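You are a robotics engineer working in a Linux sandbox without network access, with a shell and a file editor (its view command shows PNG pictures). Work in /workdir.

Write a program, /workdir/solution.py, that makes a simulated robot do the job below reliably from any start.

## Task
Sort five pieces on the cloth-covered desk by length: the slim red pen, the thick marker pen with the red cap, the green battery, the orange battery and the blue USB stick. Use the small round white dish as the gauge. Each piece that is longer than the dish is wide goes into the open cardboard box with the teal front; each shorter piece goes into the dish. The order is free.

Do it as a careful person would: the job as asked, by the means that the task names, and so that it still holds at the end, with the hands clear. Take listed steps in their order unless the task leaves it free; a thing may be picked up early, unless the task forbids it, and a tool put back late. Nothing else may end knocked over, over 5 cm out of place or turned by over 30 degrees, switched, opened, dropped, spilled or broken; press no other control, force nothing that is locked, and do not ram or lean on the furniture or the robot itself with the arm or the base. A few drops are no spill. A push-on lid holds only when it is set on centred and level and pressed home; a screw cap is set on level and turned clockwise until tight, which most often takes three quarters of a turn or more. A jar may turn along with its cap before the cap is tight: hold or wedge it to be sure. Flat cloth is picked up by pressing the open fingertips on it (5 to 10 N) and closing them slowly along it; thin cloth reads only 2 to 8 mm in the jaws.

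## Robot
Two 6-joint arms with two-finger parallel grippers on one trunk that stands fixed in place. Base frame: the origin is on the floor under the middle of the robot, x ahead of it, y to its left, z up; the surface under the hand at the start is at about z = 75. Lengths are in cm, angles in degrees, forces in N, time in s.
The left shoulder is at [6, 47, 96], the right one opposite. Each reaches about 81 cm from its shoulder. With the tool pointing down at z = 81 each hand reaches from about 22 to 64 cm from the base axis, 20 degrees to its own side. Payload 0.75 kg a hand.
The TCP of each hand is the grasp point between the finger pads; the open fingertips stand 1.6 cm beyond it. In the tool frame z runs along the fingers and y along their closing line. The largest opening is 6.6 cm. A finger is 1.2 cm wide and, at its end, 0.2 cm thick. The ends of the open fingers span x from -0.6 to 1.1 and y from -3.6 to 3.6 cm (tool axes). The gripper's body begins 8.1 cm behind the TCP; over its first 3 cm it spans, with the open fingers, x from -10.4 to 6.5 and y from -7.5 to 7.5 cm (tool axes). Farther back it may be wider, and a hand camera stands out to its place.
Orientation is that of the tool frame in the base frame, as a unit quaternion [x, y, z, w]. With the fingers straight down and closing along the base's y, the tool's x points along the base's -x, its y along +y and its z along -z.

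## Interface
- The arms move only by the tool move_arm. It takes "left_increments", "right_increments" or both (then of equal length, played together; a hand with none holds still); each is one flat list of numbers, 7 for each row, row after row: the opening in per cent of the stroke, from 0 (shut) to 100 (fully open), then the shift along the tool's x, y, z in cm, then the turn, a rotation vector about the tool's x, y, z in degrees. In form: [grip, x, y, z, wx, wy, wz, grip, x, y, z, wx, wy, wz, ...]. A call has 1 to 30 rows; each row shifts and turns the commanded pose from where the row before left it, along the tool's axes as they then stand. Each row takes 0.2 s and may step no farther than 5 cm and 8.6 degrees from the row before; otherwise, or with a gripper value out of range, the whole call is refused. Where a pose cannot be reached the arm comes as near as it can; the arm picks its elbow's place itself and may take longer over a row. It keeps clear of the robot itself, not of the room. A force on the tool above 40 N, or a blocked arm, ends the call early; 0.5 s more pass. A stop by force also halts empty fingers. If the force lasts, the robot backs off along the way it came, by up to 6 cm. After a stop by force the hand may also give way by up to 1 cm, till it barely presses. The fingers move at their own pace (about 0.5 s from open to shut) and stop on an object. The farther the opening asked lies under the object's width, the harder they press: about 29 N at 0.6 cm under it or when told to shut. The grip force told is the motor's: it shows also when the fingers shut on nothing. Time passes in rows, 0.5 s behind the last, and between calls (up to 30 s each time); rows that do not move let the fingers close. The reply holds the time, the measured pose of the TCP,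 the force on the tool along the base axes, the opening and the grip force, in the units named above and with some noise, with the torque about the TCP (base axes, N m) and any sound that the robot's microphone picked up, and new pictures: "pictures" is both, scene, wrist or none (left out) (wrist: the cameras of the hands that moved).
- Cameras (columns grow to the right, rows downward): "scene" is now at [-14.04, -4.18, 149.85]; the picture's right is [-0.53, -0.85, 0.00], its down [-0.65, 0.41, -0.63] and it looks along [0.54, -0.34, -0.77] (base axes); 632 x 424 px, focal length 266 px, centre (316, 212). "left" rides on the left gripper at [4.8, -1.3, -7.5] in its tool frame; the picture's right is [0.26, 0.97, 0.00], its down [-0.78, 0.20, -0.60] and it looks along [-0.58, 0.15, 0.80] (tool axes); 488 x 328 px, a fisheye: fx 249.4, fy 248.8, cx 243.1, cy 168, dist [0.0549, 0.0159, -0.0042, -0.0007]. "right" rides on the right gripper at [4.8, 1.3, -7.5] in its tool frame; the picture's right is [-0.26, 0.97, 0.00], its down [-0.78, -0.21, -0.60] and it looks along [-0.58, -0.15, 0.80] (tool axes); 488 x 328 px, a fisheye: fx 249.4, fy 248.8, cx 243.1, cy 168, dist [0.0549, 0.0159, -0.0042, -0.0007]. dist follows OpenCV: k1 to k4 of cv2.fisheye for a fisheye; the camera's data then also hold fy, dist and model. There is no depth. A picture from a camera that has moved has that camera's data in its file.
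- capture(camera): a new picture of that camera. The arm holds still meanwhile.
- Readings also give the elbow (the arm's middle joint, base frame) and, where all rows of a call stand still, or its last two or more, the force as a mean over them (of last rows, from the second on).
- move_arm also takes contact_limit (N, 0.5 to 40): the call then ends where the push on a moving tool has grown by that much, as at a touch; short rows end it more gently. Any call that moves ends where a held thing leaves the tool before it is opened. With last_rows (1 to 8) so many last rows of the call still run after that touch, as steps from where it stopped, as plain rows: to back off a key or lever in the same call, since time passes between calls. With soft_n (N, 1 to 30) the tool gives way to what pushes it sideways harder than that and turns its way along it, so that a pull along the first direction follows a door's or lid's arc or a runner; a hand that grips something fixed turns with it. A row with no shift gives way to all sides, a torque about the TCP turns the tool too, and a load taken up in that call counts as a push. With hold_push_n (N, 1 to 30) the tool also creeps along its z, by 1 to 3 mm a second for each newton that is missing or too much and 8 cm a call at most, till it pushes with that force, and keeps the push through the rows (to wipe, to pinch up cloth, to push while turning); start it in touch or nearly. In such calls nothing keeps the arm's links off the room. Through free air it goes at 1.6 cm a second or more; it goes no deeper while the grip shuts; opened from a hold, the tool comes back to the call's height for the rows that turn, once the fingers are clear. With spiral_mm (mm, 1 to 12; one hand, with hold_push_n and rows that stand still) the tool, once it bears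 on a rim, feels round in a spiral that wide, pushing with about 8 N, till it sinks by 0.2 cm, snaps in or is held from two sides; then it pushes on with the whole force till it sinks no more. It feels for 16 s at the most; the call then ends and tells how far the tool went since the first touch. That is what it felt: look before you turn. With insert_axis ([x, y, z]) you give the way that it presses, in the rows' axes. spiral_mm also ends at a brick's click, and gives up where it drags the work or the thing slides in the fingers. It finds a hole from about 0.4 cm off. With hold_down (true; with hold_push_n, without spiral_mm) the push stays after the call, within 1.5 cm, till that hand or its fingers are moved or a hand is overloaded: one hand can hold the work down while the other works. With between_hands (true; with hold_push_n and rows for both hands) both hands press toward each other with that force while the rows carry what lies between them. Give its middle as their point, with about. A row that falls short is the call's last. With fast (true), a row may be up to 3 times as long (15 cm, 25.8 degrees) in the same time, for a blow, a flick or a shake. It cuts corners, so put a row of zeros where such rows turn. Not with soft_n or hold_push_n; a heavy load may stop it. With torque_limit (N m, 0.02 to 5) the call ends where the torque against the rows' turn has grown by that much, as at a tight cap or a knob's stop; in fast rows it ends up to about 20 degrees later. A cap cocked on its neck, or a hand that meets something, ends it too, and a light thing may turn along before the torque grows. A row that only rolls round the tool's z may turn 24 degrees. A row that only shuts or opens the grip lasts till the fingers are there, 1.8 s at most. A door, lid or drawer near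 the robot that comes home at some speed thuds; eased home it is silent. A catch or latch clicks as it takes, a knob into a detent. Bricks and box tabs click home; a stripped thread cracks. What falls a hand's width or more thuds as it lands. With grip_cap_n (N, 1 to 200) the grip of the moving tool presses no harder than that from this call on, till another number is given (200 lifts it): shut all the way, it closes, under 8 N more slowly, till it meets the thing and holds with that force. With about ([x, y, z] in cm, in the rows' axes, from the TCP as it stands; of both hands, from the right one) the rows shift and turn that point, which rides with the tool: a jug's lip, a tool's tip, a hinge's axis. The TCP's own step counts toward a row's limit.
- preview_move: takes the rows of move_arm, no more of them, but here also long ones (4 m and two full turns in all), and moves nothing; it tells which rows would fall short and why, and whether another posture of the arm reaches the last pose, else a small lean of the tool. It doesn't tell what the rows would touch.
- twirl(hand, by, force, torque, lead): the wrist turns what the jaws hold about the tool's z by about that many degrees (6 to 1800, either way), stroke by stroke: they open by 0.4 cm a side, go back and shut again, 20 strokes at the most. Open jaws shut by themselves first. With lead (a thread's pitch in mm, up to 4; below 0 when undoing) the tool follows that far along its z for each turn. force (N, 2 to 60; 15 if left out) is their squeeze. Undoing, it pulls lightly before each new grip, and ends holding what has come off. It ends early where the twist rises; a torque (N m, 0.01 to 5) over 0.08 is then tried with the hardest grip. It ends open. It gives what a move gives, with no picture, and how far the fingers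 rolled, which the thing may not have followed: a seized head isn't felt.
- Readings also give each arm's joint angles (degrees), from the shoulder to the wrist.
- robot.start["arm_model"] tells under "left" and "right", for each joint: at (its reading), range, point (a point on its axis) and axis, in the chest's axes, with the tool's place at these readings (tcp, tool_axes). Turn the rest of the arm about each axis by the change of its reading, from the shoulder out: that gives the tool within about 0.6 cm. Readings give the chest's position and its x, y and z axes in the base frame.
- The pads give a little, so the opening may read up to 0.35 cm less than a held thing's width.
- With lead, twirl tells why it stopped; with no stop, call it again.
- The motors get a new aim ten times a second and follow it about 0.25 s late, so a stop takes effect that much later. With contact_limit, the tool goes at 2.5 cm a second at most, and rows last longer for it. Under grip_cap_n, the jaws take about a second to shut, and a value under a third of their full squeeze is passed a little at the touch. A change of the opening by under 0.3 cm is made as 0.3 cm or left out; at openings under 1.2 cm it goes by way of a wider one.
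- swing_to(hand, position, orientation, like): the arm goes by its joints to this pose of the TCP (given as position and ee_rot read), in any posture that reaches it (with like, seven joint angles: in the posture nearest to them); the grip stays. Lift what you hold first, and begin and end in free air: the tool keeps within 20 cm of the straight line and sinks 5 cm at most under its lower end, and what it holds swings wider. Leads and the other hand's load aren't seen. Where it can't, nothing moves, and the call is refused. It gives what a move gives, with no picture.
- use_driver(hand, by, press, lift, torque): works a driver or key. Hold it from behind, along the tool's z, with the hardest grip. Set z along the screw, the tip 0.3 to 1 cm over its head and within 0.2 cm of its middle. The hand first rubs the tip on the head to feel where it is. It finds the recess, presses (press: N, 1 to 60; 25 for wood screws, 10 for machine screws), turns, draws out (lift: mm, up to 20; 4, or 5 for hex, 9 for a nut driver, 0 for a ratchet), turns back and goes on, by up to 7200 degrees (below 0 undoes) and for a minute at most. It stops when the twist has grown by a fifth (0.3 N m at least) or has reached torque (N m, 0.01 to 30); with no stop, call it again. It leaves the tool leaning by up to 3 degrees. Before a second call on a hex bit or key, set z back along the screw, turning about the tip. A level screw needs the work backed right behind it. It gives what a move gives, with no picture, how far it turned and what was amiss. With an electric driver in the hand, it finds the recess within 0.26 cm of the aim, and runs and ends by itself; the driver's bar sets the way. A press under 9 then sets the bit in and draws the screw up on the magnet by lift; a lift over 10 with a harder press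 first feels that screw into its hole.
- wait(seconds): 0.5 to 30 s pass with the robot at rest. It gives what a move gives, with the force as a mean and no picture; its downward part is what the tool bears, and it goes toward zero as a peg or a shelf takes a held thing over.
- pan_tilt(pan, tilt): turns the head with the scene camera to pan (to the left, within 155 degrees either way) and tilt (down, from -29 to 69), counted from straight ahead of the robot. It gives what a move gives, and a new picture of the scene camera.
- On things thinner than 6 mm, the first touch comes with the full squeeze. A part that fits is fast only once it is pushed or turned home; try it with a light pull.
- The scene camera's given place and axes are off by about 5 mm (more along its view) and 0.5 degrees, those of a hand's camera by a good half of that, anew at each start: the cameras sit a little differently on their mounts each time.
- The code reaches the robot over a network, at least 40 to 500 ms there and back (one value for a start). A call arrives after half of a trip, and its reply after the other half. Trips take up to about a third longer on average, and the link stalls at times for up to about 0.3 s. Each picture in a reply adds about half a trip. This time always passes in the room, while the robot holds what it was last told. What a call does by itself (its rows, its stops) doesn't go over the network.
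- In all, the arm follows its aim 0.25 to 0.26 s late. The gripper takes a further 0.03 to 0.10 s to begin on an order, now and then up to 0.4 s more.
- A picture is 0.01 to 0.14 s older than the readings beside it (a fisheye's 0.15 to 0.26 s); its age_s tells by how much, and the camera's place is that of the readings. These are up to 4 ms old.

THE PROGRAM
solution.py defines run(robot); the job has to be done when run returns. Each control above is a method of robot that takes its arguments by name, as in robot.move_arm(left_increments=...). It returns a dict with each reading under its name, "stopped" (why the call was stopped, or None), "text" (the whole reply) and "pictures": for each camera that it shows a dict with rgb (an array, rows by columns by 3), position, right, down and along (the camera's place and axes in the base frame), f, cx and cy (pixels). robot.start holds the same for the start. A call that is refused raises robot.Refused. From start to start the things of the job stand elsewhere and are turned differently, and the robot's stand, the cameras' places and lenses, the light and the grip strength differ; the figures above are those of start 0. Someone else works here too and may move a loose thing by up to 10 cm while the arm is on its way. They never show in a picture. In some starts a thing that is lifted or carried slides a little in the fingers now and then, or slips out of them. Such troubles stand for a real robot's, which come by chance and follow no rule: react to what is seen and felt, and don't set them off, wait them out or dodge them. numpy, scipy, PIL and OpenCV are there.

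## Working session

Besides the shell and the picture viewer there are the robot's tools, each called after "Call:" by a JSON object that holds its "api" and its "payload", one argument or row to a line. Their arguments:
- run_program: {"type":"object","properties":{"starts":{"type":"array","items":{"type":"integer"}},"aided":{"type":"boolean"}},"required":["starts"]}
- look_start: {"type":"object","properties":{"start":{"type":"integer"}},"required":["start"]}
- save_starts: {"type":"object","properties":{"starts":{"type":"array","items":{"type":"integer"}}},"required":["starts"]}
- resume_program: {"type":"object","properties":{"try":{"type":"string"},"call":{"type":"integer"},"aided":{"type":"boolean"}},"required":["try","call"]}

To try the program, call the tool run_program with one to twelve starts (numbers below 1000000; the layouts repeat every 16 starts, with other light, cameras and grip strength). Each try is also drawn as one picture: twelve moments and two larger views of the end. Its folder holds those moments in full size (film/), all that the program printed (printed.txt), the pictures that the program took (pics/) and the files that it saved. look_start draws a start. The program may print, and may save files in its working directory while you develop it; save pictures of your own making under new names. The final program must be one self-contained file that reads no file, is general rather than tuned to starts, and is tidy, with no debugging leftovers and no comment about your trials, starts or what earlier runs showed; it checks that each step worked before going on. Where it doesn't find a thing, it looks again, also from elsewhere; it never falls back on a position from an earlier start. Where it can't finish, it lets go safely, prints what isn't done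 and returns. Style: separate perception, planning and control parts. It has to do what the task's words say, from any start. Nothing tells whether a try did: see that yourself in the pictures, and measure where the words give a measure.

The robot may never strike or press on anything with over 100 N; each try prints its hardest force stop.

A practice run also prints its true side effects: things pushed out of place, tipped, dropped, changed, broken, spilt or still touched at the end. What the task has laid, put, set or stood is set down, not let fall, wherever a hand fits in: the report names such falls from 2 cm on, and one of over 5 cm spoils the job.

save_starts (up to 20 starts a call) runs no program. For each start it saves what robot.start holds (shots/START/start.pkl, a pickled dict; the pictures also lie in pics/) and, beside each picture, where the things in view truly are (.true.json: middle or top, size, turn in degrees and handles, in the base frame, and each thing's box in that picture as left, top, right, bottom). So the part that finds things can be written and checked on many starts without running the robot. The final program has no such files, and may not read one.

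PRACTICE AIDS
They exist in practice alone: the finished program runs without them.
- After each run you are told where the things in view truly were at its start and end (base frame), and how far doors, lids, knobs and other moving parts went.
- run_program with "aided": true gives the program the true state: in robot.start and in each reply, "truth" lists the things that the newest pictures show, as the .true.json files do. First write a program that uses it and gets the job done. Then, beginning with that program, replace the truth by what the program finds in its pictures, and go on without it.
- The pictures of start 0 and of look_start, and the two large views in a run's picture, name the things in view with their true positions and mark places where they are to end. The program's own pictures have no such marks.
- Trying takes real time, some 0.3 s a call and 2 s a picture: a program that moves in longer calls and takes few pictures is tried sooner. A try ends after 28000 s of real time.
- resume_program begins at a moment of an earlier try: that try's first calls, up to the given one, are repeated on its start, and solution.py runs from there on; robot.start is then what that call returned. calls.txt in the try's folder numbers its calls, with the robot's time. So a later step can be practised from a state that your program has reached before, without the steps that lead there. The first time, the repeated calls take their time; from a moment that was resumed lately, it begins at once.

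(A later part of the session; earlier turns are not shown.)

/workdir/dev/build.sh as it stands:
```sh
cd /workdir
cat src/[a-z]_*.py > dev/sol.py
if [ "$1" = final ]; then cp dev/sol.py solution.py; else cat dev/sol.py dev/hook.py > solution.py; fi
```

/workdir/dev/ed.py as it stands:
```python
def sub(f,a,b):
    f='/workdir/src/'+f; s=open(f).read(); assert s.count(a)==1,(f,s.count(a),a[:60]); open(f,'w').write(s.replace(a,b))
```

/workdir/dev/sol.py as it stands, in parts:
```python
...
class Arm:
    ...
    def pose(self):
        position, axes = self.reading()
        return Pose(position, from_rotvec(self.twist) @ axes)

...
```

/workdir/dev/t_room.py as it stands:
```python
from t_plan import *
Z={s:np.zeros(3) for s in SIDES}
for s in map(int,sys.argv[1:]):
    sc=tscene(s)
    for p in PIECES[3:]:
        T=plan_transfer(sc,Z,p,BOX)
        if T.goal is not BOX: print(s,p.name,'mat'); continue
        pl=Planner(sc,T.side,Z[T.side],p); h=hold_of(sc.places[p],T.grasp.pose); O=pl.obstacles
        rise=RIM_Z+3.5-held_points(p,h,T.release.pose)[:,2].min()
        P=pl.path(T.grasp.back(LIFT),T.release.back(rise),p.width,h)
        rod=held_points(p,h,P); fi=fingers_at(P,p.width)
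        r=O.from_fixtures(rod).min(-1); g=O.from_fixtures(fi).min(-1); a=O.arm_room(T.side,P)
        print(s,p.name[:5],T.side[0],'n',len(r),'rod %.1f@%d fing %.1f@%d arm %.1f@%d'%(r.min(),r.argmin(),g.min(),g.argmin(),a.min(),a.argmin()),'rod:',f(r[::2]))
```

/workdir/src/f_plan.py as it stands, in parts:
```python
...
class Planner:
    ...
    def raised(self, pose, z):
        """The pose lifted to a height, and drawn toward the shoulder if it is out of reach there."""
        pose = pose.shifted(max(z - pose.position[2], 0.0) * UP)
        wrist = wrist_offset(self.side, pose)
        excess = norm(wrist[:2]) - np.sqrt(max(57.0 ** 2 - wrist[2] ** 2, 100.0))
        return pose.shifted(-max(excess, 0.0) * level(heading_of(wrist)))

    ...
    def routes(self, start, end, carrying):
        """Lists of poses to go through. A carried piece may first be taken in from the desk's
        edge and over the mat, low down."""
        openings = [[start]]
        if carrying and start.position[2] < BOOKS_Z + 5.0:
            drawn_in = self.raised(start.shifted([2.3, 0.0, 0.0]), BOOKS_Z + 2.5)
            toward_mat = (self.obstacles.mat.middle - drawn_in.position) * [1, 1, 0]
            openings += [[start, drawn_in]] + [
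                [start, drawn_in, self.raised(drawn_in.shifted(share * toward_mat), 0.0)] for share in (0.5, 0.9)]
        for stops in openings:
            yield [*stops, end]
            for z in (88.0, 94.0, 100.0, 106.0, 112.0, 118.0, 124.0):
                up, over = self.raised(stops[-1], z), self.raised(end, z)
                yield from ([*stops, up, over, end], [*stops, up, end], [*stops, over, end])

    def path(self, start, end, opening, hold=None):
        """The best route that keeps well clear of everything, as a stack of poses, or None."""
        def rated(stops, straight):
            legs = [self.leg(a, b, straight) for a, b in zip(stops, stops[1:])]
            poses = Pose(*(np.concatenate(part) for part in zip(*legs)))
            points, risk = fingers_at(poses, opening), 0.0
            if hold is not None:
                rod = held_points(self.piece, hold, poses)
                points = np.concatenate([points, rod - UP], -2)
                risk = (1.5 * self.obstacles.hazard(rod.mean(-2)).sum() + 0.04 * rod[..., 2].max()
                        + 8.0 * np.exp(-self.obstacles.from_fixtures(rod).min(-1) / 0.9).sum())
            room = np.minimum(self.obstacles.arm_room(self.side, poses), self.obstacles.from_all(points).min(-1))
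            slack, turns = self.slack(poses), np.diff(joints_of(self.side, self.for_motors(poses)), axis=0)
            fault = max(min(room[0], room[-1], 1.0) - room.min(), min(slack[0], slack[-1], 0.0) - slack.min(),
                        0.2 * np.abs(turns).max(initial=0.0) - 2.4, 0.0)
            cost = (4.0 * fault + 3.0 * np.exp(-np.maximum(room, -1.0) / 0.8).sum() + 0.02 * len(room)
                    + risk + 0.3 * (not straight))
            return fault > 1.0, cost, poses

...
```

```bash
cd /workdir; cat > /tmp/e.py <<'E'
import sys; sys.path.insert(0,'dev')
from ed import sub
sub('f_plan.py','''        for stops in openings:
            yield [*stops, end]
            for z in (88.0, 94.0, 100.0, 106.0, 112.0, 118.0, 124.0):
                up, over = self.raised(stops[-1], z), self.raised(end, z)
                yield from ([*stops, up, over, end], [*stops, up, end], [*stops, over, end])
''','''
        def above(pose):
            return [[]] + [[self.raised(pose, z)] for z in np.arange(88.0, 125.0, 6.0) if z > pose.position[2]]

        return [[*stops, *up, *over, end] for stops in openings for up in above(stops[-1]) for over in above(end)]
''')
sub('f_plan.py','risk = (1.5 * self','risk = (0.8 * self')
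sub('f_plan.py','4.0 * fault + 3.0 * np.exp(-np.maximum(room, -1.0) / 0.8).sum()','4.0 * fault + 4.0 * np.exp(-np.maximum(room, -1.0) / 0.8).sum()')
E
python /tmp/e.py; sh dev/build.sh; time python dev/t_room.py 0 1 2 3 4 5 6 7 8 9 10 11 12 13 14 15 | cut -c1-60; time python dev/t_carry.py 0 1 2 3 4 5 6 7 8 9 10 11 12 13 14 15 > /tmp/carry.txt; head -30 /tmp/carry.txt
```

```text
0 slim  r n 45 rod 3.5@44 fing 5.8@16 arm 5.5@15 rod: 4.9 6.
0 thick r n 23 rod 3.5@22 fing 2.9@0 arm 1.9@0 rod: 3.7 5.3 
1 slim  l n 26 rod 3.5@25 fing 6.0@13 arm 7.0@0 rod: 9.2 9.0
1 thick r n 22 rod 3.5@21 fing 5.0@0 arm 3.9@4 rod: 6.7 7.6 
2 slim  l n 27 rod 3.5@26 fing 6.8@15 arm 7.8@2 rod: 10 10 1
2 thick r n 23 rod 3.5@22 fing 5.2@0 arm 4.5@0 rod: 6.3 9.1 
3 slim  l n 23 rod 3.5@22 fing 5.9@10 arm 7.5@1 rod: 7.8 8.4
3 thick r n 23 rod 3.5@22 fing 5.0@0 arm 3.6@0 rod: 6.1 7.9 
4 slim  r n 34 rod 3.5@33 fing 5.7@7 arm 5.0@6 rod: 5.3 8.2 
4 thick r n 23 rod 3.5@22 fing 5.0@0 arm 3.6@0 rod: 6.1 7.9 
5 slim  l n 25 rod 3.5@24 fing 6.1@13 arm 7.9@1 rod: 6.9 7.4
5 thick l n 43 rod 3.5@42 fing 4.9@0 arm 7.2@0 rod: 5.1 7.9 
6 slim  r n 32 rod 3.5@31 fing 7.4@1 arm 6.0@1 rod: 6.6 7.6 
6 thick r n 20 rod 3.5@19 fing 4.0@6 arm 1.3@3 rod: 6.4 6.8 
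7 slim  r n 29 rod 3.5@28 fing 5.3@0 arm 5.2@0 rod: 6.1 8.5 
7 thick r n 23 rod 3.5@22 fing 5.0@0 arm 3.6@0 rod: 6.1 7.9 
8 slim  r n 28 rod 3.4@0 fing 9.1@0 arm 4.5@0 rod: 3.4 6.3 6
8 thick r n 22 rod 3.5@21 fing 5.3@0 arm 3.6@0 rod: 6.3 8.8 
9 slim  l n 27 rod 3.5@26 fing 7.2@15 arm 6.0@1 rod: 8.7 8.9
9 thick r n 34 rod 3.5@33 fing 5.3@0 arm 4.7@0 rod: 4.4 7.6 
10 slim  l n 43 rod 3.5@42 fing 7.7@21 arm 8.2@42 rod: 5.8 8
10 thick r n 24 rod 3.5@23 fing 4.4@0 arm 3.4@0 rod: 5.0 7.1
11 slim  l n 37 rod 3.5@36 fing 7.0@19 arm 8.2@36 rod: 7.4 7
11 thick r n 22 rod 3.5@21 fing 4.8@0 arm 3.8@4 rod: 6.4 7.3
12 slim  r n 32 rod 3.5@31 fing 7.9@0 arm 6.7@0 rod: 7.8 10 
12 thick r n 32 rod 3.4@10 fing 5.3@0 arm 3.8@0 rod: 4.2 7.5
13 slim  l n 21 rod 3.5@20 fing 5.6@8 arm 6.8@0 rod: 6.5 9.1
13 thick r n 36 rod 3.5@35 fing 4.4@0 arm 4.4@0 rod: 4.9 7.9
14 slim  l n 21 rod 3.5@20 fing 4.8@9 arm 7.2@0 rod: 7.1 8.4
14 thick l n 39 rod 3.5@38 fing 5.3@0 arm 3.6@0 rod: 6.3 8.6
15 slim  r n 39 rod 3.5@38 fing 6.3@15 arm 5.6@3 rod: 6.6 7.
15 thick r n 21 rod 3.0@0 fing 1.8@0 arm 1.2@0 rod: 3.0 4.6 
0 | bl r n12 z87 hz0.1 r3.0 2s | gr l n14 z87 hz0.3 r3.7 1s | or r n26 z87 hz0.1 r1.4 1s | sl r n45 z114 hz4.8 r2.2 1s | th r n23 z108 hz4.6 r1.9 1s
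1 | bl l n12 z87 hz0.1 r3.6 1s | gr l n11 z87 hz0.2 r3.5 1s | or l n50 z87 hz0.3 r3.4 1s | sl l n50 z108 hz4.9 r2.2 1s | th r n22 z108 hz6.2 r3.2 1s
2 | bl l n17 z87 hz0.2 r3.8 2s | gr l n16 z87 hz0.3 r4.1 1s | or l n9 z87 hz0.0 r4.2 1s | sl l n27 z108 hz1.8 r2.2 1s | th r n23 z108 hz5.6 r3.2 1s
3 | bl l n15 z87 hz0.2 r3.7 2s | gr l n14 z87 hz0.2 r4.1 1s | or l n24 z87 hz0.1 r4.2 1s | sl l n39 z108 hz3.1 r2.3 1s | th r n23 z108 hz5.8 r3.2 1s
4 | bl l n14 z87 hz0.2 r3.3 1s | gr l n16 z87 hz0.3 r3.8 1s | or r n13 z84 hz0.0 r1.2 1s | sl r n34 z114 hz5.0 r2.2 1s | th r n23 z108 hz5.8 r3.2 1s
5 | bl l n17 z87 hz0.2 r3.8 2s | gr l n16 z87 hz0.3 r4.1 1s | or l n9 z87 hz0.0 r4.2 1s | sl l n25 z108 hz2.3 r2.2 1s | th l n43 z108 hz9.7 r2.6 1s
6 | bl r n25 z87 hz0.1 r2.5 2s | gr r n23 z86 hz0.2 r2.3 1s | or r n10 z87 hz0.0 r2.5 1s | sl r n32 z108 hz3.9 r2.2 1s | th r n20 z108 hz4.4 r1.3 1s
7 | bl l n36 z87 hz0.4 r3.9 1s | gr l n13 z87 hz0.2 r4.3 1s | or l n15 z87 hz0.0 r3.1 1s | sl r n29 z108 hz4.9 r2.3 1s | th r n23 z108 hz5.8 r3.2 1s
8 | bl r n18 z87 hz0.1 r2.9 1s | gr r n23 z87 hz0.2 r2.8 1s | or r n20 z87 hz0.0 r3.1 1s | sl r n28 z108 hz5.1 r2.2 1s | th r n22 z108 hz5.6 r3.2 1s
9 | bl l n29 z87 hz0.6 r3.1 2s | gr l n21 z87 hz0.4 r3.3 1s | or l n29 z87 hz0.1 r3.4 1s | sl l n27 z108 hz1.8 r2.3 1s | th r n34 z108 hz8.2 r3.2 1s
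10 | bl l n16 z87 hz0.2 r3.6 2s | gr l n17 z87 hz0.3 r4.1 1s | or l n11 z87 hz0.0 r3.4 1s | sl l n43 z108 hz5.4 r2.3 1s | th r n24 z108 hz5.4 r3.3 1s
11 | bl l n36 z87 hz0.4 r3.9 1s | gr l n13 z87 hz0.2 r4.3 1s | or l n12 z87 hz0.1 r4.3 1s | sl l n37 z108 hz2.9 r2.3 1s | th r n22 z108 hz6.3 r3.2 1s
12 | bl l n14 z87 hz0.2 r3.3 1s | gr l n16 z87 hz0.3 r3.8 1s | or l n21 z87 hz0.1 r3.8 2s | sl r n32 z114 hz3.7 r2.3 1s | th r n32 z108 hz7.9 r2.4 1s
13 | bl l n29 z87 hz0.6 r3.1 2s | gr l n21 z87 hz0.4 r3.3 1s | or l n10 z87 hz0.1 r3.3 1s | sl l n42 z108 hz3.0 r2.3 1s | th r n36 z108 hz8.3 r3.2 1s
14 | bl l n12 z87 hz0.2 r3.6 1s | gr l n11 z87 hz0.2 r3.4 1s | or l n28 z87 hz0.1 r3.4 1s | sl l n21 z108 hz2.2 r2.2 1s | th l n39 z108 hz9.7 r3.3 1s
15 | bl l n41 z87 hz0.6 r2.9 2s | gr l n9 z87 hz0.1 r3.2 1s | or l n39 z87 hz0.2 r3.6 2s | sl r n39 z108 hz4.7 r2.2 1s | th r n21 z108 hz5.1 r1.2 1s
real	0m29.621s
user	0m27.629s
sys	0m2.156s

real	1m34.848s
user	1m31.592s
sys	0m3.416s
```

View /workdir/v/m.png

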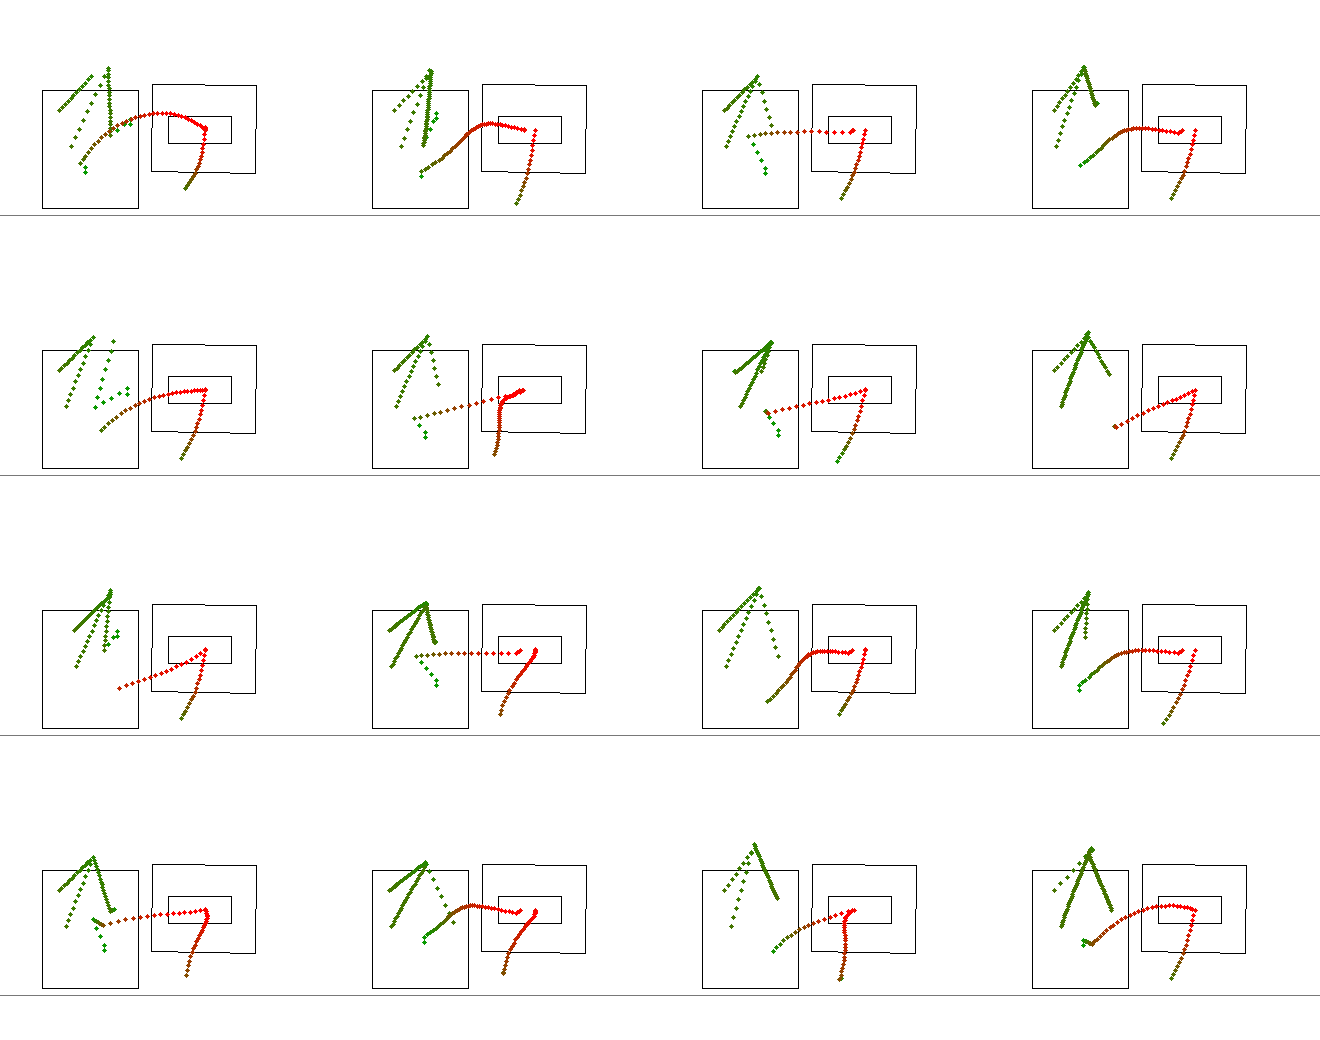

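Call:
{"api": "run_program", "payload": {
  "starts": [128,131,132,135,136,138,139,141]
}}

```text
start 128: the program ran to its end; ended at 322 s after 218 calls; force stops 0; side effects: none; picture: runs/012_start128/film.png
truly, at the start (base frame, cm): pen middle [25.0, -0.6, 75.8], turned -55.0 degrees; software box middle [35.7, -26.1, 86.8], turned -90.0 degrees; marker pen middle [22.8, -22.9, 75.9], turned 94.0 degrees; rechargeable battery middle [40.0, 4.0, 76.0], turned -90.0 degrees; trinket dish middle [50.0, -5.0, 76.2], turned -90.0 degrees; rechargeable battery middle [35.7, -10.7, 76.0], turned 177.0 degrees; usb stick middle [32.0, 2.5, 75.8], turned 0.0 degrees; software box lid middle [41.5, -26.2, 94.2], turned to 170.0 degrees (shut 0.0, open 170.0); handbook cover middle [36.1, -27.0, 79.9], turned to -0.0 degrees (shut 0.0, open 175.0); handbook middle [36.0, -27.0, 78.7], turned -91.0 degrees; function seven key middle [41.2, 46.1, 76.7], slid to -0.0 (shut 0.0, open 0.2); function six key middle [41.1, 48.0, 76.7], slid to -0.0 (shut 0.0, open 0.2); function eight key middle [41.3, 44.2, 76.7], slid to -0.0 (shut 0.0, open 0.2); seven key middle [39.6, 46.9, 76.5], slid to -0.0 (shut 0.0, open 0.2); function five key middle [41.0, 49.9, 76.7], slid to -0.0 (shut 0.0, open 0.2); eight key middle [39.7, 45.1, 76.5], slid to -0.0 (shut 0.0, open 0.2)
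truly, at the end (base frame, cm): pen middle [37.1, -26.4, 82.4], turned 74.0 degrees; software box middle [36.1, -26.4, 86.8], turned -92.0 degrees; marker pen middle [35.8, -26.4, 82.9], turned 76.0 degrees; rechargeable battery middle [48.2, -4.6, 76.5], turned -106.0 degrees; trinket dish middle [50.0, -5.0, 76.2], turned -90.0 degrees; rechargeable battery middle [51.4, -6.6, 76.7], turned -128.0 degrees; usb stick middle [50.3, -4.3, 76.3], turned -24.0 degrees; software box lid middle [41.9, -26.5, 94.2], turned to 170.0 degrees (shut 0.0, open 170.0); n key middle [34.0, 46.2, 76.0], slid to -0.0 (shut 0.0, open 0.2); b key middle [33.9, 48.1, 76.0], slid to -0.0 (shut 0.0, open 0.2); space bar middle [32.0, 48.0, 75.9], slid to -0.0 (shut 0.0, open 0.2); m key middle [34.1, 44.3, 76.0], slid to -0.0 (shut 0.0, open 0.2); h key middle [35.8, 47.2, 76.2], slid to -0.0 (shut 0.0, open 0.2); j key middle [35.9, 45.3, 76.2], slid to -0.0 (shut 0.0, open 0.2); v key middle [33.8, 49.9, 76.0], slid to -0.0 (shut 0.0, open 0.2); g key middle [35.7, 49.1, 76.2], slid to -0.0 (shut 0.0, open 0.2)
truly, parts that move: software box lid turns from 0 (shut) to 170 (open) degrees: 170 at the start, 170 to 170 on the way, 170 at the end; handbook cover turns from 0 (shut) to 175 (open) degrees: -0 at the start, -0 to -0 on the way, -0 at the end; function seven key slides from 0 (shut) to 2 (open) mm: -0 at the start, -0 to -0 on the way, -0 at the end; function six key slides from 0 (shut) to 2 (open) mm: -0 at the start, -0 to -0 on the way, -0 at the end; function eight key slides from 0 (shut) to 2 (open) mm: -0 at the start, -0 to -0 on the way, -0 at the end; seven key slides from 0 (shut) to 2 (open) mm: -0 at the start, -0 to -0 on the way, -0 at the end; function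 five key slides from 0 (shut) to 2 (open) mm: -0 at the start, -0 to -0 on the way, -0 at the end; eight key slides from 0 (shut) to 2 (open) mm: -0 at the start, -0 to -0 on the way, -0 at the end
The blue USB stick is in the dish: it is 5.4 cm long, the dish 10.8 cm wide.
The green battery is in the dish: it is 4.8 cm long, the dish 10.8 cm wide.
The orange battery is in the dish: it is 4.7 cm long, the dish 10.8 cm wide.
The slim red pen is in the box: it is 12.8 cm long, the dish 10.8 cm wide.
The thick marker pen is in the box: it is 13.3 cm long, the dish 10.8 cm wide.

start 131: the program ran to its end; ended at 285 s after 226 calls; force stops 0; side effects: none; picture: runs/012_start131/film.png
truly, at the start (base frame, cm): pen middle [32.3, 9.0, 75.8], turned -97.0 degrees; software box middle [40.7, -16.1, 86.8], turned -90.0 degrees; marker pen middle [25.5, -12.0, 75.9], turned -90.0 degrees; rechargeable battery middle [45.0, 14.0, 76.0], turned -90.0 degrees; trinket dish middle [56.9, 5.6, 76.2], turned 93.0 degrees; rechargeable battery middle [46.2, 3.4, 76.0], turned 52.0 degrees; usb stick middle [37.0, 12.5, 75.8], turned 0.0 degrees; software box lid middle [46.5, -16.2, 94.2], turned to 170.0 degrees (shut 0.0, open 170.0); handbook cover middle [41.1, -17.0, 79.9], turned to -0.0 degrees (shut 0.0, open 175.0); handbook middle [41.0, -17.0, 78.7], turned -91.0 degrees; mouse mat middle [36.3, 8.2, 75.1], turned -90.0 degrees; course book middle [41.0, -17.1, 76.2], turned -91.0 degrees; keypad enter key middle [39.5, 29.7, 75.9], slid to -0.0 (shut 0.0, open 0.2); keypad dot key middle [38.4, 31.5, 75.9], slid to -0.0 (shut 0.0, open 0.2); keypad plus key middle [42.3, 29.8, 76.2], slid to -0.0 (shut 0.0, open 0.2); keypad three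 key middle [40.3, 31.6, 76.0], slid to -0.0 (shut 0.0, open 0.2)
truly, at the end (base frame, cm): pen middle [41.7, -16.1, 82.5], turned 100.0 degrees; software box middle [40.7, -16.1, 86.8], turned -90.0 degrees; marker pen middle [40.7, -10.9, 87.1], turned -14.0 degrees; rechargeable battery middle [55.7, 4.4, 76.5], turned -35.0 degrees; trinket dish middle [56.9, 5.6, 76.2], turned 93.0 degrees; rechargeable battery middle [57.8, 7.1, 76.5], turned 149.0 degrees; usb stick middle [56.8, 5.8, 76.3], turned 57.0 degrees; software box lid middle [46.5, -16.2, 94.2], turned to 170.0 degrees (shut 0.0, open 170.0); second ctrl key middle [37.7, 45.0, 75.9], slid to -0.0 (shut 0.0, open 0.2); second shift key middle [39.6, 45.6, 76.0], slid to -0.0 (shut 0.0, open 0.2); headphone plug middle [52.0, -49.5, 79.3], turned -90.0 degrees; enter key middle [41.5, 45.2, 76.2], slid to -0.0 (shut 0.0, open 0.2); space bar middle [37.0, 58.0, 75.9], slid to -0.0 (shut 0.0, open 0.2); computer keyboard middle [41.9, 49.4, 75.8], turned -87.0 degrees; keypad zero key middle [38.3, 34.3, 75.9], slid to -0.0 (shut 0.0, open 0.2); mic fader middle [51.7, -62.8, 80.2], slid to 0.0 (shut 0.0, open 6.0)
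truly, parts that move: software box lid turns from 0 (shut) to 170 (open) degrees: 170 at the start, 170 to 170 on the way, 170 at the end; handbook cover turns from 0 (shut) to 175 (open) degrees: -0 at the start, -0 to -0 on the way, -0 at the end; keypad enter key slides from 0 (shut) to 2 (open) mm: -0 at the start, -0 to -0 on the way, -0 at the end; keypad dot key slides from 0 (shut) to 2 (open) mm: -0 at the start, -0 to -0 on the way, -0 at the end; keypad plus key slides from 0 (shut) to 2 (open) mm: -0 at the start, -0 to -0 on the way, -0 at the end; keypad three key slides from 0 (shut) to 2 (open) mm: -0 at the start, -0 to -0 on the way, -0 at the end; menu key slides from 0 (shut) to 2 (open) mm: -0 at the start, -0 to -0 on the way, -0 at the end; second ctrl key slides from 0 (shut) to 2 (open) mm: -0 at the start, -0 to -0 on the way, -0 at the end
The blue USB stick is in the dish: it is 5.1 cm long, the dish 11.3 cm wide.
The green battery is in the dish: it is 4.9 cm long, the dish 11.3 cm wide.
The orange battery is in the dish: it is 4.5 cm long, the dish 11.3 cm wide.
The slim red pen is in the box: it is 13.6 cm long, the dish 11.3 cm wide.
The thick marker pen is in the box: it is 13.3 cm long, the dish 11.3 cm wide.

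start 132: the program ran to its end; ended at 379 s after 233 calls; force stops 0; side effects: none; picture: runs/012_start132/film.png
truly, at the start (base frame, cm): pen middle [31.6, 0.9, 75.8], turned -96.0 degrees; software box middle [40.7, -21.1, 86.8], turned -90.0 degrees; marker pen middle [25.5, -17.0, 75.9], turned -90.0 degrees; rechargeable battery middle [45.0, 9.0, 76.0], turned -90.0 degrees; trinket dish middle [55.0, 0.0, 76.2], turned -90.0 degrees; rechargeable battery middle [39.7, -4.5, 76.0], turned 25.0 degrees; usb stick middle [37.0, 7.5, 75.8], turned 0.0 degrees; software box lid middle [46.5, -21.2, 94.2], turned to 170.0 degrees (shut 0.0, open 170.0); handbook cover middle [41.1, -22.0, 79.9], turned to -0.0 degrees (shut 0.0, open 175.0); handbook middle [41.0, -22.0, 78.7], turned -91.0 degrees; course book middle [41.0, -22.1, 76.2], turned -91.0 degrees; mouse mat middle [36.3, 3.2, 75.1], turned -90.0 degrees; keypad enter key middle [39.5, 24.7, 75.9], slid to -0.0 (shut 0.0, open 0.2); keypad dot key middle [38.4, 26.5, 75.9], slid to -0.0 (shut 0.0, open 0.2); keypad plus key middle [42.3, 24.8, 76.2], slid to -0.0 (shut 0.0, open 0.2); keypad three key middle [40.3, 26.6, 76.0], slid to -0.0 (shut 0.0, open 0.2)
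truly, at the end (base frame, cm): pen middle [41.2, -21.1, 83.0], turned 89.0 degrees; software box middle [40.7, -21.2, 86.8], turned -90.0 degrees; marker pen middle [42.3, -21.2, 83.7], turned -91.0 degrees; rechargeable battery middle [54.0, -1.1, 76.5], turned -48.0 degrees; trinket dish middle [55.0, 0.0, 76.2], turned -90.0 degrees; rechargeable battery middle [56.3, 1.3, 76.5], turned -48.0 degrees; usb stick middle [55.1, 0.2, 76.3], turned 42.0 degrees; software box lid middle [46.5, -21.2, 94.2], turned to 170.0 degrees (shut 0.0, open 170.0); menu key middle [37.5, 43.1, 75.9], slid to -0.0 (shut 0.0, open 0.2); space bar middle [37.0, 53.0, 75.9], slid to -0.0 (shut 0.0, open 0.2); second ctrl key middle [37.7, 40.0, 75.9], slid to -0.0 (shut 0.0, open 0.2); second shift key middle [39.6, 40.6, 76.0], slid to -0.0 (shut 0.0, open 0.2); headphone plug middle [52.0, -54.5, 79.3], turned -90.0 degrees; enter key middle [41.5, 40.2, 76.2], slid to -0.0 (shut 0.0, open 0.2); computer keyboard middle [41.9, 44.4, 75.8], turned -87.0 degrees; shift key middle [38.3, 63.6, 76.0], slid to -0.0 (shut 0.0, open 0.2)
truly, parts that move: software box lid turns from 0 (shut) to 170 (open) degrees: 170 at the start, 170 to 170 on the way, 170 at the end; handbook cover turns from 0 (shut) to 175 (open) degrees: -0 at the start, -0 to -0 on the way, -0 at the end; keypad enter key slides from 0 (shut) to 2 (open) mm: -0 at the start, -0 to -0 on the way, -0 at the end; keypad dot key slides from 0 (shut) to 2 (open) mm: -0 at the start, -0 to -0 on the way, -0 at the end; keypad plus key slides from 0 (shut) to 2 (open) mm: -0 at the start, -0 to -0 on the way, -0 at the end; keypad three key slides from 0 (shut) to 2 (open) mm: -0 at the start, -0 to -0 on the way, -0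 at the end; second alt key slides from 0 (shut) to 2 (open) mm: -0 at the start, -0 to -0 on the way, -0 at the end; comma key slides from 0 (shut) to 2 (open) mm: -0 at the start, -0 to -0 on the way, -0 at the end
blue USB stick: it isn't where it was.
The blue USB stick is in the dish: it is 5.2 cm long, the dish 10.6 cm wide.
The green battery is in the dish: it is 4.6 cm long, the dish 10.6 cm wide.
The orange battery is in the dish: it is 4.9 cm long, the dish 10.6 cm wide.
The slim red pen is in the box: it is 13.7 cm long, the dish 10.6 cm wide.
The thick marker pen is in the box: it is 13.3 cm long, the dish 10.6 cm wide.

start 135: the program ran to its end; ended at 301 s after 220 calls; force stops 0; side effects: none; picture: runs/012_start135/film.png
truly, at the start (base frame, cm): pen middle [32.7, 0.8, 75.8], turned 13.0 degrees; software box middle [40.7, -16.1, 86.8], turned -90.0 degrees; marker pen middle [25.5, -12.0, 75.9], turned -90.0 degrees; rechargeable battery middle [45.0, 14.0, 76.0], turned -90.0 degrees; trinket dish middle [55.0, 5.0, 76.2], turned -90.0 degrees; rechargeable battery middle [45.3, 1.6, 76.0], turned 169.0 degrees; usb stick middle [37.0, 12.5, 75.8], turned 0.0 degrees; software box lid middle [46.5, -16.2, 94.2], turned to 170.0 degrees (shut 0.0, open 170.0); handbook cover middle [41.1, -17.0, 79.9], turned to -0.0 degrees (shut 0.0, open 175.0); handbook middle [41.0, -17.0, 78.7], turned -91.0 degrees; mouse mat middle [36.3, 8.2, 75.1], turned -90.0 degrees; course book middle [41.0, -17.1, 76.2], turned -91.0 degrees; keypad enter key middle [39.5, 29.7, 75.9], slid to -0.0 (shut 0.0, open 0.2); keypad dot key middle [38.4, 31.5, 75.9], slid to -0.0 (shut 0.0, open 0.2); keypad plus key middle [42.3,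 29.8, 76.2], slid to -0.0 (shut 0.0, open 0.2); keypad three key middle [40.3, 31.6, 76.0], slid to -0.0 (shut 0.0, open 0.2)
truly, at the end (base frame, cm): pen middle [40.8, -16.2, 81.4], turned -70.0 degrees; software box middle [40.7, -16.1, 86.8], turned -90.0 degrees; rechargeable battery middle [55.4, 6.5, 76.5], turned -27.0 degrees; trinket dish middle [55.0, 5.0, 76.2], turned -90.0 degrees; rechargeable battery middle [53.5, 3.5, 76.6], turned 138.0 degrees; usb stick middle [54.9, 4.5, 76.3], turned 48.0 degrees; software box lid middle [46.5, -16.2, 94.2], turned to 170.0 degrees (shut 0.0, open 170.0); menu key middle [37.6, 48.1, 75.9], slid to -0.0 (shut 0.0, open 0.2); second ctrl key middle [37.7, 45.0, 75.9], slid to -0.0 (shut 0.0, open 0.2); second alt key middle [37.4, 50.7, 75.9], slid to -0.0 (shut 0.0, open 0.2); second shift key middle [39.6, 45.6, 76.0], slid to -0.0 (shut 0.0, open 0.2); headphone plug middle [52.0, -49.5, 79.3], turned -90.0 degrees; enter key middle [41.5, 45.2, 76.2], slid to -0.0 (shut 0.0, open 0.2); space bar middle [37.0, 57.9, 75.9], slid to -0.0 (shut 0.0, open 0.2); backspace key middle [45.2, 45.2, 76.5], slid to -0.0 (shut 0.0, open 0.2); computer keyboard middle [41.9, 49.3, 75.8], turned -87.0 degrees
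truly, parts that move: software box lid turns from 0 (shut) to 170 (open) degrees: 170 at the start, 170 to 170 on the way, 170 at the end; handbook cover turns from 0 (shut) to 175 (open) degrees: -0 at the start, -0 to -0 on the way, -0 at the end; keypad enter key slides from 0 (shut) to 2 (open) mm: -0 at the start, -0 to -0 on the way, -0 at the end; keypad dot key slides from 0 (shut) to 2 (open) mm: -0 at the start, -0 to -0 on the way, -0 at the end; keypad plus key slides from 0 (shut) to 2 (open) mm: -0 at the start, -0 to -0 on the way, -0 at the end; keypad three key slides from 0 (shut) to 2 (open) mm: -0 at the start, -0 to -0 on the way, -0 at the end; menu key slides from 0 (shut) to 2 (open) mm: -0 at the start, -0 to -0 on the way, -0 at the end; second ctrl key slides from 0 (shut) to 2 (open) mm: -0 at the start, -0 to -0 on the way, -0 at the end
The blue USB stick is in the dish: it is 5.6 cm long, the dish 11.2 cm wide.
The green battery is in the dish: it is 5.1 cm long, the dish 11.2 cm wide.
The orange battery is in the dish: it is 4.7 cm long, the dish 11.2 cm wide.
The slim red pen is in the box: it is 14.5 cm long, the dish 11.2 cm wide.
The thick marker pen is in the box: it is 13.5 cm long, the dish 11.2 cm wide.

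start 136: the program ran to its end; ended at 300 s after 239 calls; force stops 0; side effects: none; picture: runs/012_start136/film.png
truly, at the start (base frame, cm): pen middle [32.2, -8.3, 75.8], turned 136.0 degrees; software box middle [40.7, -26.1, 86.8], turned -90.0 degrees; marker pen middle [25.5, -22.0, 75.9], turned -90.0 degrees; rechargeable battery middle [45.0, 4.0, 76.0], turned -90.0 degrees; trinket dish middle [56.4, -5.1, 76.2], turned -6.0 degrees; rechargeable battery middle [43.7, -8.1, 76.0], turned -14.0 degrees; usb stick middle [37.0, 2.5, 75.8], turned 0.0 degrees; software box lid middle [46.5, -26.2, 94.2], turned to 170.0 degrees (shut 0.0, open 170.0); handbook cover middle [41.1, -27.0, 79.9], turned to -0.0 degrees (shut 0.0, open 175.0); handbook middle [41.0, -27.0, 78.7], turned -91.0 degrees; space bar middle [37.0, 47.9, 75.9], slid to -0.0 (shut 0.0, open 0.2); b key middle [38.9, 48.0, 76.0], slid to -0.0 (shut 0.0, open 0.2); n key middle [39.0, 46.2, 76.0], slid to -0.0 (shut 0.0, open 0.2); v key middle [38.8, 49.9, 76.0], slid to -0.0 (shut 0.0, open 0.2); m key middle [39.1, 44.3, 76.0], slid to -0.0 (shut 0.0, open 0.2); c key middle [38.7, 51.8, 76.0], slid to -0.0 (shut 0.0, open 0.2)
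truly, at the end (base frame, cm): pen middle [40.4, -26.0, 81.9], turned 108.0 degrees; software box middle [40.7, -26.1, 86.8], turned -90.0 degrees; rechargeable battery middle [56.6, -6.6, 76.5], turned -172.0 degrees; trinket dish middle [56.4, -5.1, 76.2], turned -6.0 degrees; rechargeable battery middle [56.1, -3.2, 76.5], turned -171.0 degrees; usb stick middle [57.1, -4.8, 76.3], turned -81.0 degrees; software box lid middle [46.5, -26.1, 94.2], turned to 170.0 degrees (shut 0.0, open 170.0); space bar middle [37.0, 47.9, 75.9], slid to -0.0 (shut 0.0, open 0.2); b key middle [38.9, 48.0, 76.0], slid to -0.0 (shut 0.0, open 0.2); n key middle [39.0, 46.2, 76.0], slid to -0.0 (shut 0.0, open 0.2); v key middle [38.8, 49.9, 76.0], slid to -0.0 (shut 0.0, open 0.2); m key middle [39.1, 44.3, 76.0], slid to -0.0 (shut 0.0, open 0.2); c key middle [38.7, 51.8, 76.0], slid to -0.0 (shut 0.0, open 0.2); h key middle [40.8, 47.2, 76.2], slid to -0.0 (shut 0.0, open 0.2); g key middle [40.7, 49.1, 76.2], slid to -0.0 (shut 0.0, open 0.2); comma key middle [39.2, 42.4, 76.0], slid to -0.0 (shut 0.0, open 0.2)
truly, parts that move: software box lid turns from 0 (shut) to 170 (open) degrees: 170 at the start, 170 to 170 on the way, 170 at the end; handbook cover turns from 0 (shut) to 175 (open) degrees: -0 at the start, -0 to -0 on the way, -0 at the end; space bar slides from 0 (shut) to 2 (open) mm: -0 at the start, -0 to -0 on the way, -0 at the end; b key slides from 0 (shut) to 2 (open) mm: -0 at the start, -0 to -0 on the way, -0 at the end; n key slides from 0 (shut) to 2 (open) mm: -0 at the start, -0 to -0 on the way, -0 at the end; v key slides from 0 (shut) to 2 (open) mm: -0 at the start, -0 to -0 on the way, -0 at the end; m key slides from 0 (shut) to 2 (open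) mm: -0 at the start, -0 to -0 on the way, -0 at the end; c key slides from 0 (shut) to 2 (open) mm: -0 at the start, -0 to -0 on the way, -0 at the end
orange battery: it lies elsewhere than was thought.
The blue USB stick is in the dish: it is 5.8 cm long, the dish 10.7 cm wide.
The green battery is in the dish: it is 5.4 cm long, the dish 10.7 cm wide.
The orange battery is in the dish: it is 4.8 cm long, the dish 10.7 cm wide.
The slim red pen is in the box: it is 13.4 cm long, the dish 10.7 cm wide.
The thick marker pen is in the box: it is 12.9 cm long, the dish 10.7 cm wide.

start 138: the program ran to its end; ended at 390 s after 227 calls; force stops 0; side effects: none; picture: runs/012_start138/film.png
truly, at the start (base frame, cm): pen middle [29.2, 4.5, 75.8], turned 75.0 degrees; software box middle [40.7, -16.1, 86.8], turned -90.0 degrees; marker pen middle [26.4, -11.5, 75.9], turned 93.0 degrees; rechargeable battery middle [45.0, 14.0, 76.0], turned -90.0 degrees; trinket dish middle [56.8, 4.2, 76.2], turned -96.0 degrees; rechargeable battery middle [39.7, 1.0, 76.0], turned -69.0 degrees; usb stick middle [37.0, 12.5, 75.8], turned 0.0 degrees; software box lid middle [46.5, -16.2, 94.2], turned to 170.0 degrees (shut 0.0, open 170.0); handbook cover middle [41.1, -17.0, 79.9], turned to -0.0 degrees (shut 0.0, open 175.0); handbook middle [41.0, -17.0, 78.7], turned -91.0 degrees; mouse mat middle [36.3, 8.2, 75.1], turned -90.0 degrees; course book middle [41.0, -17.1, 76.2], turned -91.0 degrees; keypad enter key middle [39.5, 29.7, 75.9], slid to -0.0 (shut 0.0, open 0.2); keypad dot key middle [38.4, 31.5, 75.9], slid to -0.0 (shut 0.0, open 0.2); keypad plus key middle [42.3, 29.8, 76.2], slid to -0.0 (shut 0.0, open 0.2); keypad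 three key middle [40.3, 31.6, 76.0], slid to -0.0 (shut 0.0, open 0.2)
truly, at the end (base frame, cm): pen middle [41.4, -16.1, 82.4], turned -75.0 degrees; software box middle [40.7, -16.1, 86.8], turned -90.0 degrees; marker pen middle [40.2, -16.1, 82.8], turned 80.0 degrees; rechargeable battery middle [55.9, 2.6, 76.5], turned -31.0 degrees; trinket dish middle [56.8, 4.2, 76.2], turned -96.0 degrees; rechargeable battery middle [55.2, 4.3, 77.4], turned -31.0 degrees; usb stick middle [57.0, 4.6, 76.3], turned 52.0 degrees; software box lid middle [46.5, -16.1, 94.2], turned to 170.0 degrees (shut 0.0, open 170.0); menu key middle [37.5, 48.1, 75.9], slid to -0.0 (shut 0.0, open 0.2); second ctrl key middle [37.7, 45.0, 75.9], slid to -0.0 (shut 0.0, open 0.2); second alt key middle [37.4, 50.7, 75.9], slid to -0.0 (shut 0.0, open 0.2); second shift key middle [39.6, 45.6, 76.0], slid to -0.0 (shut 0.0, open 0.2); dot key middle [39.3, 50.5, 76.0], slid to -0.0 (shut 0.0, open 0.2); left key middle [37.9, 41.7, 75.9], slid to -0.0 (shut 0.0, open 0.2); comma key middle [39.2, 52.4, 76.0], slid to -0.0 (shut 0.0, open 0.2); enter key middle [41.5, 45.2, 76.2], slid to -0.0 (shut 0.0, open 0.2)
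truly, parts that move: software box lid turns from 0 (shut) to 170 (open) degrees: 170 at the start, 170 to 170 on the way, 170 at the end; handbook cover turns from 0 (shut) to 175 (open) degrees: -0 at the start, -0 to -0 on the way, -0 at the end; keypad enter key slides from 0 (shut) to 2 (open) mm: -0 at the start, -0 to -0 on the way, -0 at the end; keypad dot key slides from 0 (shut) to 2 (open) mm: -0 at the start, -0 to -0 on the way, -0 at the end; keypad plus key slides from 0 (shut) to 2 (open) mm: -0 at the start, -0 to -0 on the way, -0 at the end; keypad three key slides from 0 (shut) to 2 (open) mm: -0 at the start, -0 to -0 on the way, -0 at the end; menu key slides from 0 (shut) to 2 (open) mm: -0 at the start, -0 to -0 on the way, -0 at the end; second ctrl key slides from 0 (shut) to 2 (open) mm: -0 at the start, -0 to -0 on the way, -0 at the end
orange battery: it isn't where it was.
The blue USB stick is in the dish: it is 5.6 cm long, the dish 11.0 cm wide.
The green battery is in the dish: it is 5.1 cm long, the dish 11.0 cm wide.
The orange battery is in the dish: it is 5.0 cm long, the dish 11.0 cm wide.
The slim red pen is in the box: it is 14.4 cm long, the dish 11.0 cm wide.
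The thick marker pen is in the box: it is 13.4 cm long, the dish 11.0 cm wide.

start 139: the program ran to its end; ended at 358 s after 222 calls; force stops 0; side effects: none; picture: runs/012_start139/film.png
truly, at the start (base frame, cm): pen middle [30.5, 8.5, 75.8], turned -79.0 degrees; software box middle [40.7, -16.1, 86.8], turned -90.0 degrees; marker pen middle [24.3, -10.3, 75.9], turned -86.0 degrees; rechargeable battery middle [45.0, 14.0, 76.0], turned -90.0 degrees; trinket dish middle [55.0, 5.0, 76.2], turned -90.0 degrees; rechargeable battery middle [43.5, 7.2, 76.0], turned 166.0 degrees; usb stick middle [37.0, 12.5, 75.8], turned 0.0 degrees; software box lid middle [46.5, -16.2, 94.2], turned to 170.0 degrees (shut 0.0, open 170.0); handbook cover middle [41.1, -17.0, 79.9], turned to -0.0 degrees (shut 0.0, open 175.0); handbook middle [41.0, -17.0, 78.7], turned -91.0 degrees; course book middle [41.0, -17.1, 76.2], turned -91.0 degrees; mouse mat middle [36.3, 8.2, 75.1], turned -90.0 degrees; keypad enter key middle [39.5, 29.7, 75.9], slid to -0.0 (shut 0.0, open 0.2); keypad dot key middle [38.4, 31.5, 75.9], slid to -0.0 (shut 0.0, open 0.2); keypad plus key middle [42.3, 29.8, 76.2], slid to -0.0 (shut 0.0, open 0.2); keypad three key middle [40.3, 31.6, 76.0], slid to -0.0 (shut 0.0, open 0.2)
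truly, at the end (base frame, cm): pen middle [41.4, -16.1, 82.3], turned 105.0 degrees; software box middle [40.7, -16.1, 86.8], turned -90.0 degrees; marker pen middle [40.1, -16.2, 82.9], turned 79.0 degrees; trinket dish middle [55.0, 5.0, 76.2], turned -90.0 degrees; rechargeable battery middle [52.6, 3.9, 77.1], turned 131.0 degrees; usb stick middle [55.7, 5.0, 76.3], turned -135.0 degrees; software box lid middle [46.5, -16.2, 94.2], turned to 170.0 degrees (shut 0.0, open 170.0); menu key middle [37.6, 48.1, 75.9], slid to -0.0 (shut 0.0, open 0.2); second ctrl key middle [37.7, 45.0, 75.9], slid to -0.0 (shut 0.0, open 0.2); headphone plug middle [52.0, -49.5, 79.3], turned -90.0 degrees; second shift key middle [39.6, 45.6, 76.0], slid to -0.0 (shut 0.0, open 0.2); enter key middle [41.5, 45.2, 76.2], slid to -0.0 (shut 0.0, open 0.2); space bar middle [37.0, 57.9, 75.9], slid to -0.0 (shut 0.0, open 0.2); backspace key middle [45.2, 45.2, 76.5], slid to -0.0 (shut 0.0, open 0.2); computer keyboard middle [41.9, 49.3, 75.8], turned -87.0 degrees; keypad zero key middle [38.3, 34.3, 75.9], slid to -0.0 (shut 0.0, open 0.2)
truly, parts that move: software box lid turns from 0 (shut) to 170 (open) degrees: 170 at the start, 170 to 170 on the way, 170 at the end; handbook cover turns from 0 (shut) to 175 (open) degrees: -0 at the start, -0 to -0 on the way, -0 at the end; keypad enter key slides from 0 (shut) to 2 (open) mm: -0 at the start, -0 to -0 on the way, -0 at the end; keypad dot key slides from 0 (shut) to 2 (open) mm: -0 at the start, -0 to -0 on the way, -0 at the end; keypad plus key slides from 0 (shut) to 2 (open) mm: -0 at the start, -0 to -0 on the way, -0 at the end; keypad three key slides from 0 (shut) to 2 (open) mm: -0 at the start, -0 to -0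 on the way, -0 at the end; menu key slides from 0 (shut) to 2 (open) mm: -0 at the start, -0 to -0 on the way, -0 at the end; second ctrl key slides from 0 (shut) to 2 (open) mm: -0 at the start, -0 to -0 on the way, -0 at the end
The blue USB stick is in the dish: it is 5.7 cm long, the dish 10.9 cm wide.
The green battery is in the dish: it is 5.1 cm long, the dish 10.9 cm wide.
The orange battery is in the dish: it is 4.9 cm long, the dish 10.9 cm wide.
The slim red pen is in the box: it is 13.8 cm long, the dish 10.9 cm wide.
The thick marker pen is in the box: it is 13.2 cm long, the dish 10.9 cm wide.

start 141: the program ran to its end; ended at 311 s after 230 calls; force stops 0; side effects: none; picture: runs/012_start141/film.png
truly, at the start (base frame, cm): pen middle [42.4, 12.3, 75.8], turned 88.0 degrees; software box middle [50.7, -11.1, 86.8], turned -90.0 degrees; marker pen middle [36.7, -5.2, 75.9], turned -96.0 degrees; rechargeable battery middle [55.0, 19.0, 76.0], turned -90.0 degrees; trinket dish middle [65.0, 10.0, 76.2], turned -90.0 degrees; rechargeable battery middle [48.8, 5.2, 76.0], turned -41.0 degrees; usb stick middle [47.0, 17.5, 75.8], turned 0.0 degrees; software box lid middle [56.5, -11.2, 94.2], turned to 170.0 degrees (shut 0.0, open 170.0); handbook cover middle [51.1, -12.0, 79.9], turned to -0.0 degrees (shut 0.0, open 175.0); mouse mat middle [46.3, 13.2, 75.1], turned -90.0 degrees; handbook middle [51.0, -12.0, 78.7], turned -91.0 degrees; course book middle [51.0, -12.1, 76.2], turned -91.0 degrees; keypad enter key middle [49.5, 34.7, 75.9], slid to -0.0 (shut 0.0, open 0.2); keypad dot key middle [48.4, 36.5, 75.9], slid to -0.0 (shut 0.0, open 0.2)
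truly, at the end (base frame, cm): pen middle [51.6, -11.2, 82.6], turned -77.0 degrees; software box middle [50.7, -11.1, 86.8], turned -90.0 degrees; marker pen middle [50.1, -11.1, 82.9], turned 80.0 degrees; rechargeable battery middle [65.5, 11.7, 76.5], turned -19.0 degrees; trinket dish middle [65.0, 10.0, 76.2], turned -90.0 degrees; rechargeable battery middle [64.5, 8.6, 76.5], turned -19.0 degrees; usb stick middle [65.1, 10.1, 76.3], turned 71.0 degrees; second ctrl key middle [47.7, 50.0, 75.9], slid to -0.0 (shut 0.0, open 0.2); manual middle [36.7, -65.0, 75.8], turned -90.0 degrees; menu key middle [47.5, 53.1, 75.9], slid to -0.0 (shut 0.0, open 0.2); right key middle [48.1, 42.9, 75.9], slid to -0.0 (shut 0.0, open 0.2)
truly, parts that move: software box lid turns from 0 (shut) to 170 (open) degrees: 170 at the start, 170 to 170 on the way, 170 at the end; handbook cover turns from 0 (shut) to 175 (open) degrees: -0 at the start, -0 to -0 on the way, -0 at the end; keypad enter key slides from 0 (shut) to 2 (open) mm: -0 at the start, -0 to -0 on the way, -0 at the end; keypad dot key slides from 0 (shut) to 2 (open) mm: -0 at the start, -0 to -0 on the way, -0 at the end; left key slides from 0 (shut) to 2 (open) mm: -0 at the start, -0 to -0 on the way, -0 at the end; second ctrl key slides from 0 (shut) to 2 (open) mm: -0 at the start, -0 to -0 on the way, -0 at the end; down key slides from 0 (shut) to 2 (open) mm: -0 at the start, -0 to -0 on the way, -0 at the end; right key slides from 0 (shut) to 2 (open) mm: -0 at the start, -0 to -0 on the way, -0 at the end
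green battery: it isn't where it was.
The blue USB stick is in the dish: it is 5.4 cm long, the dish 11.1 cm wide.
The green battery is in the dish: it is 5.2 cm long, the dish 11.1 cm wide.
The orange battery is in the dish: it is 5.1 cm long, the dish 11.1 cm wide.
The slim red pen is in the box: it is 14.0 cm long, the dish 11.1 cm wide.
The thick marker pen is in the box: it is 13.4 cm long, the dish 11.1 cm wide.
```

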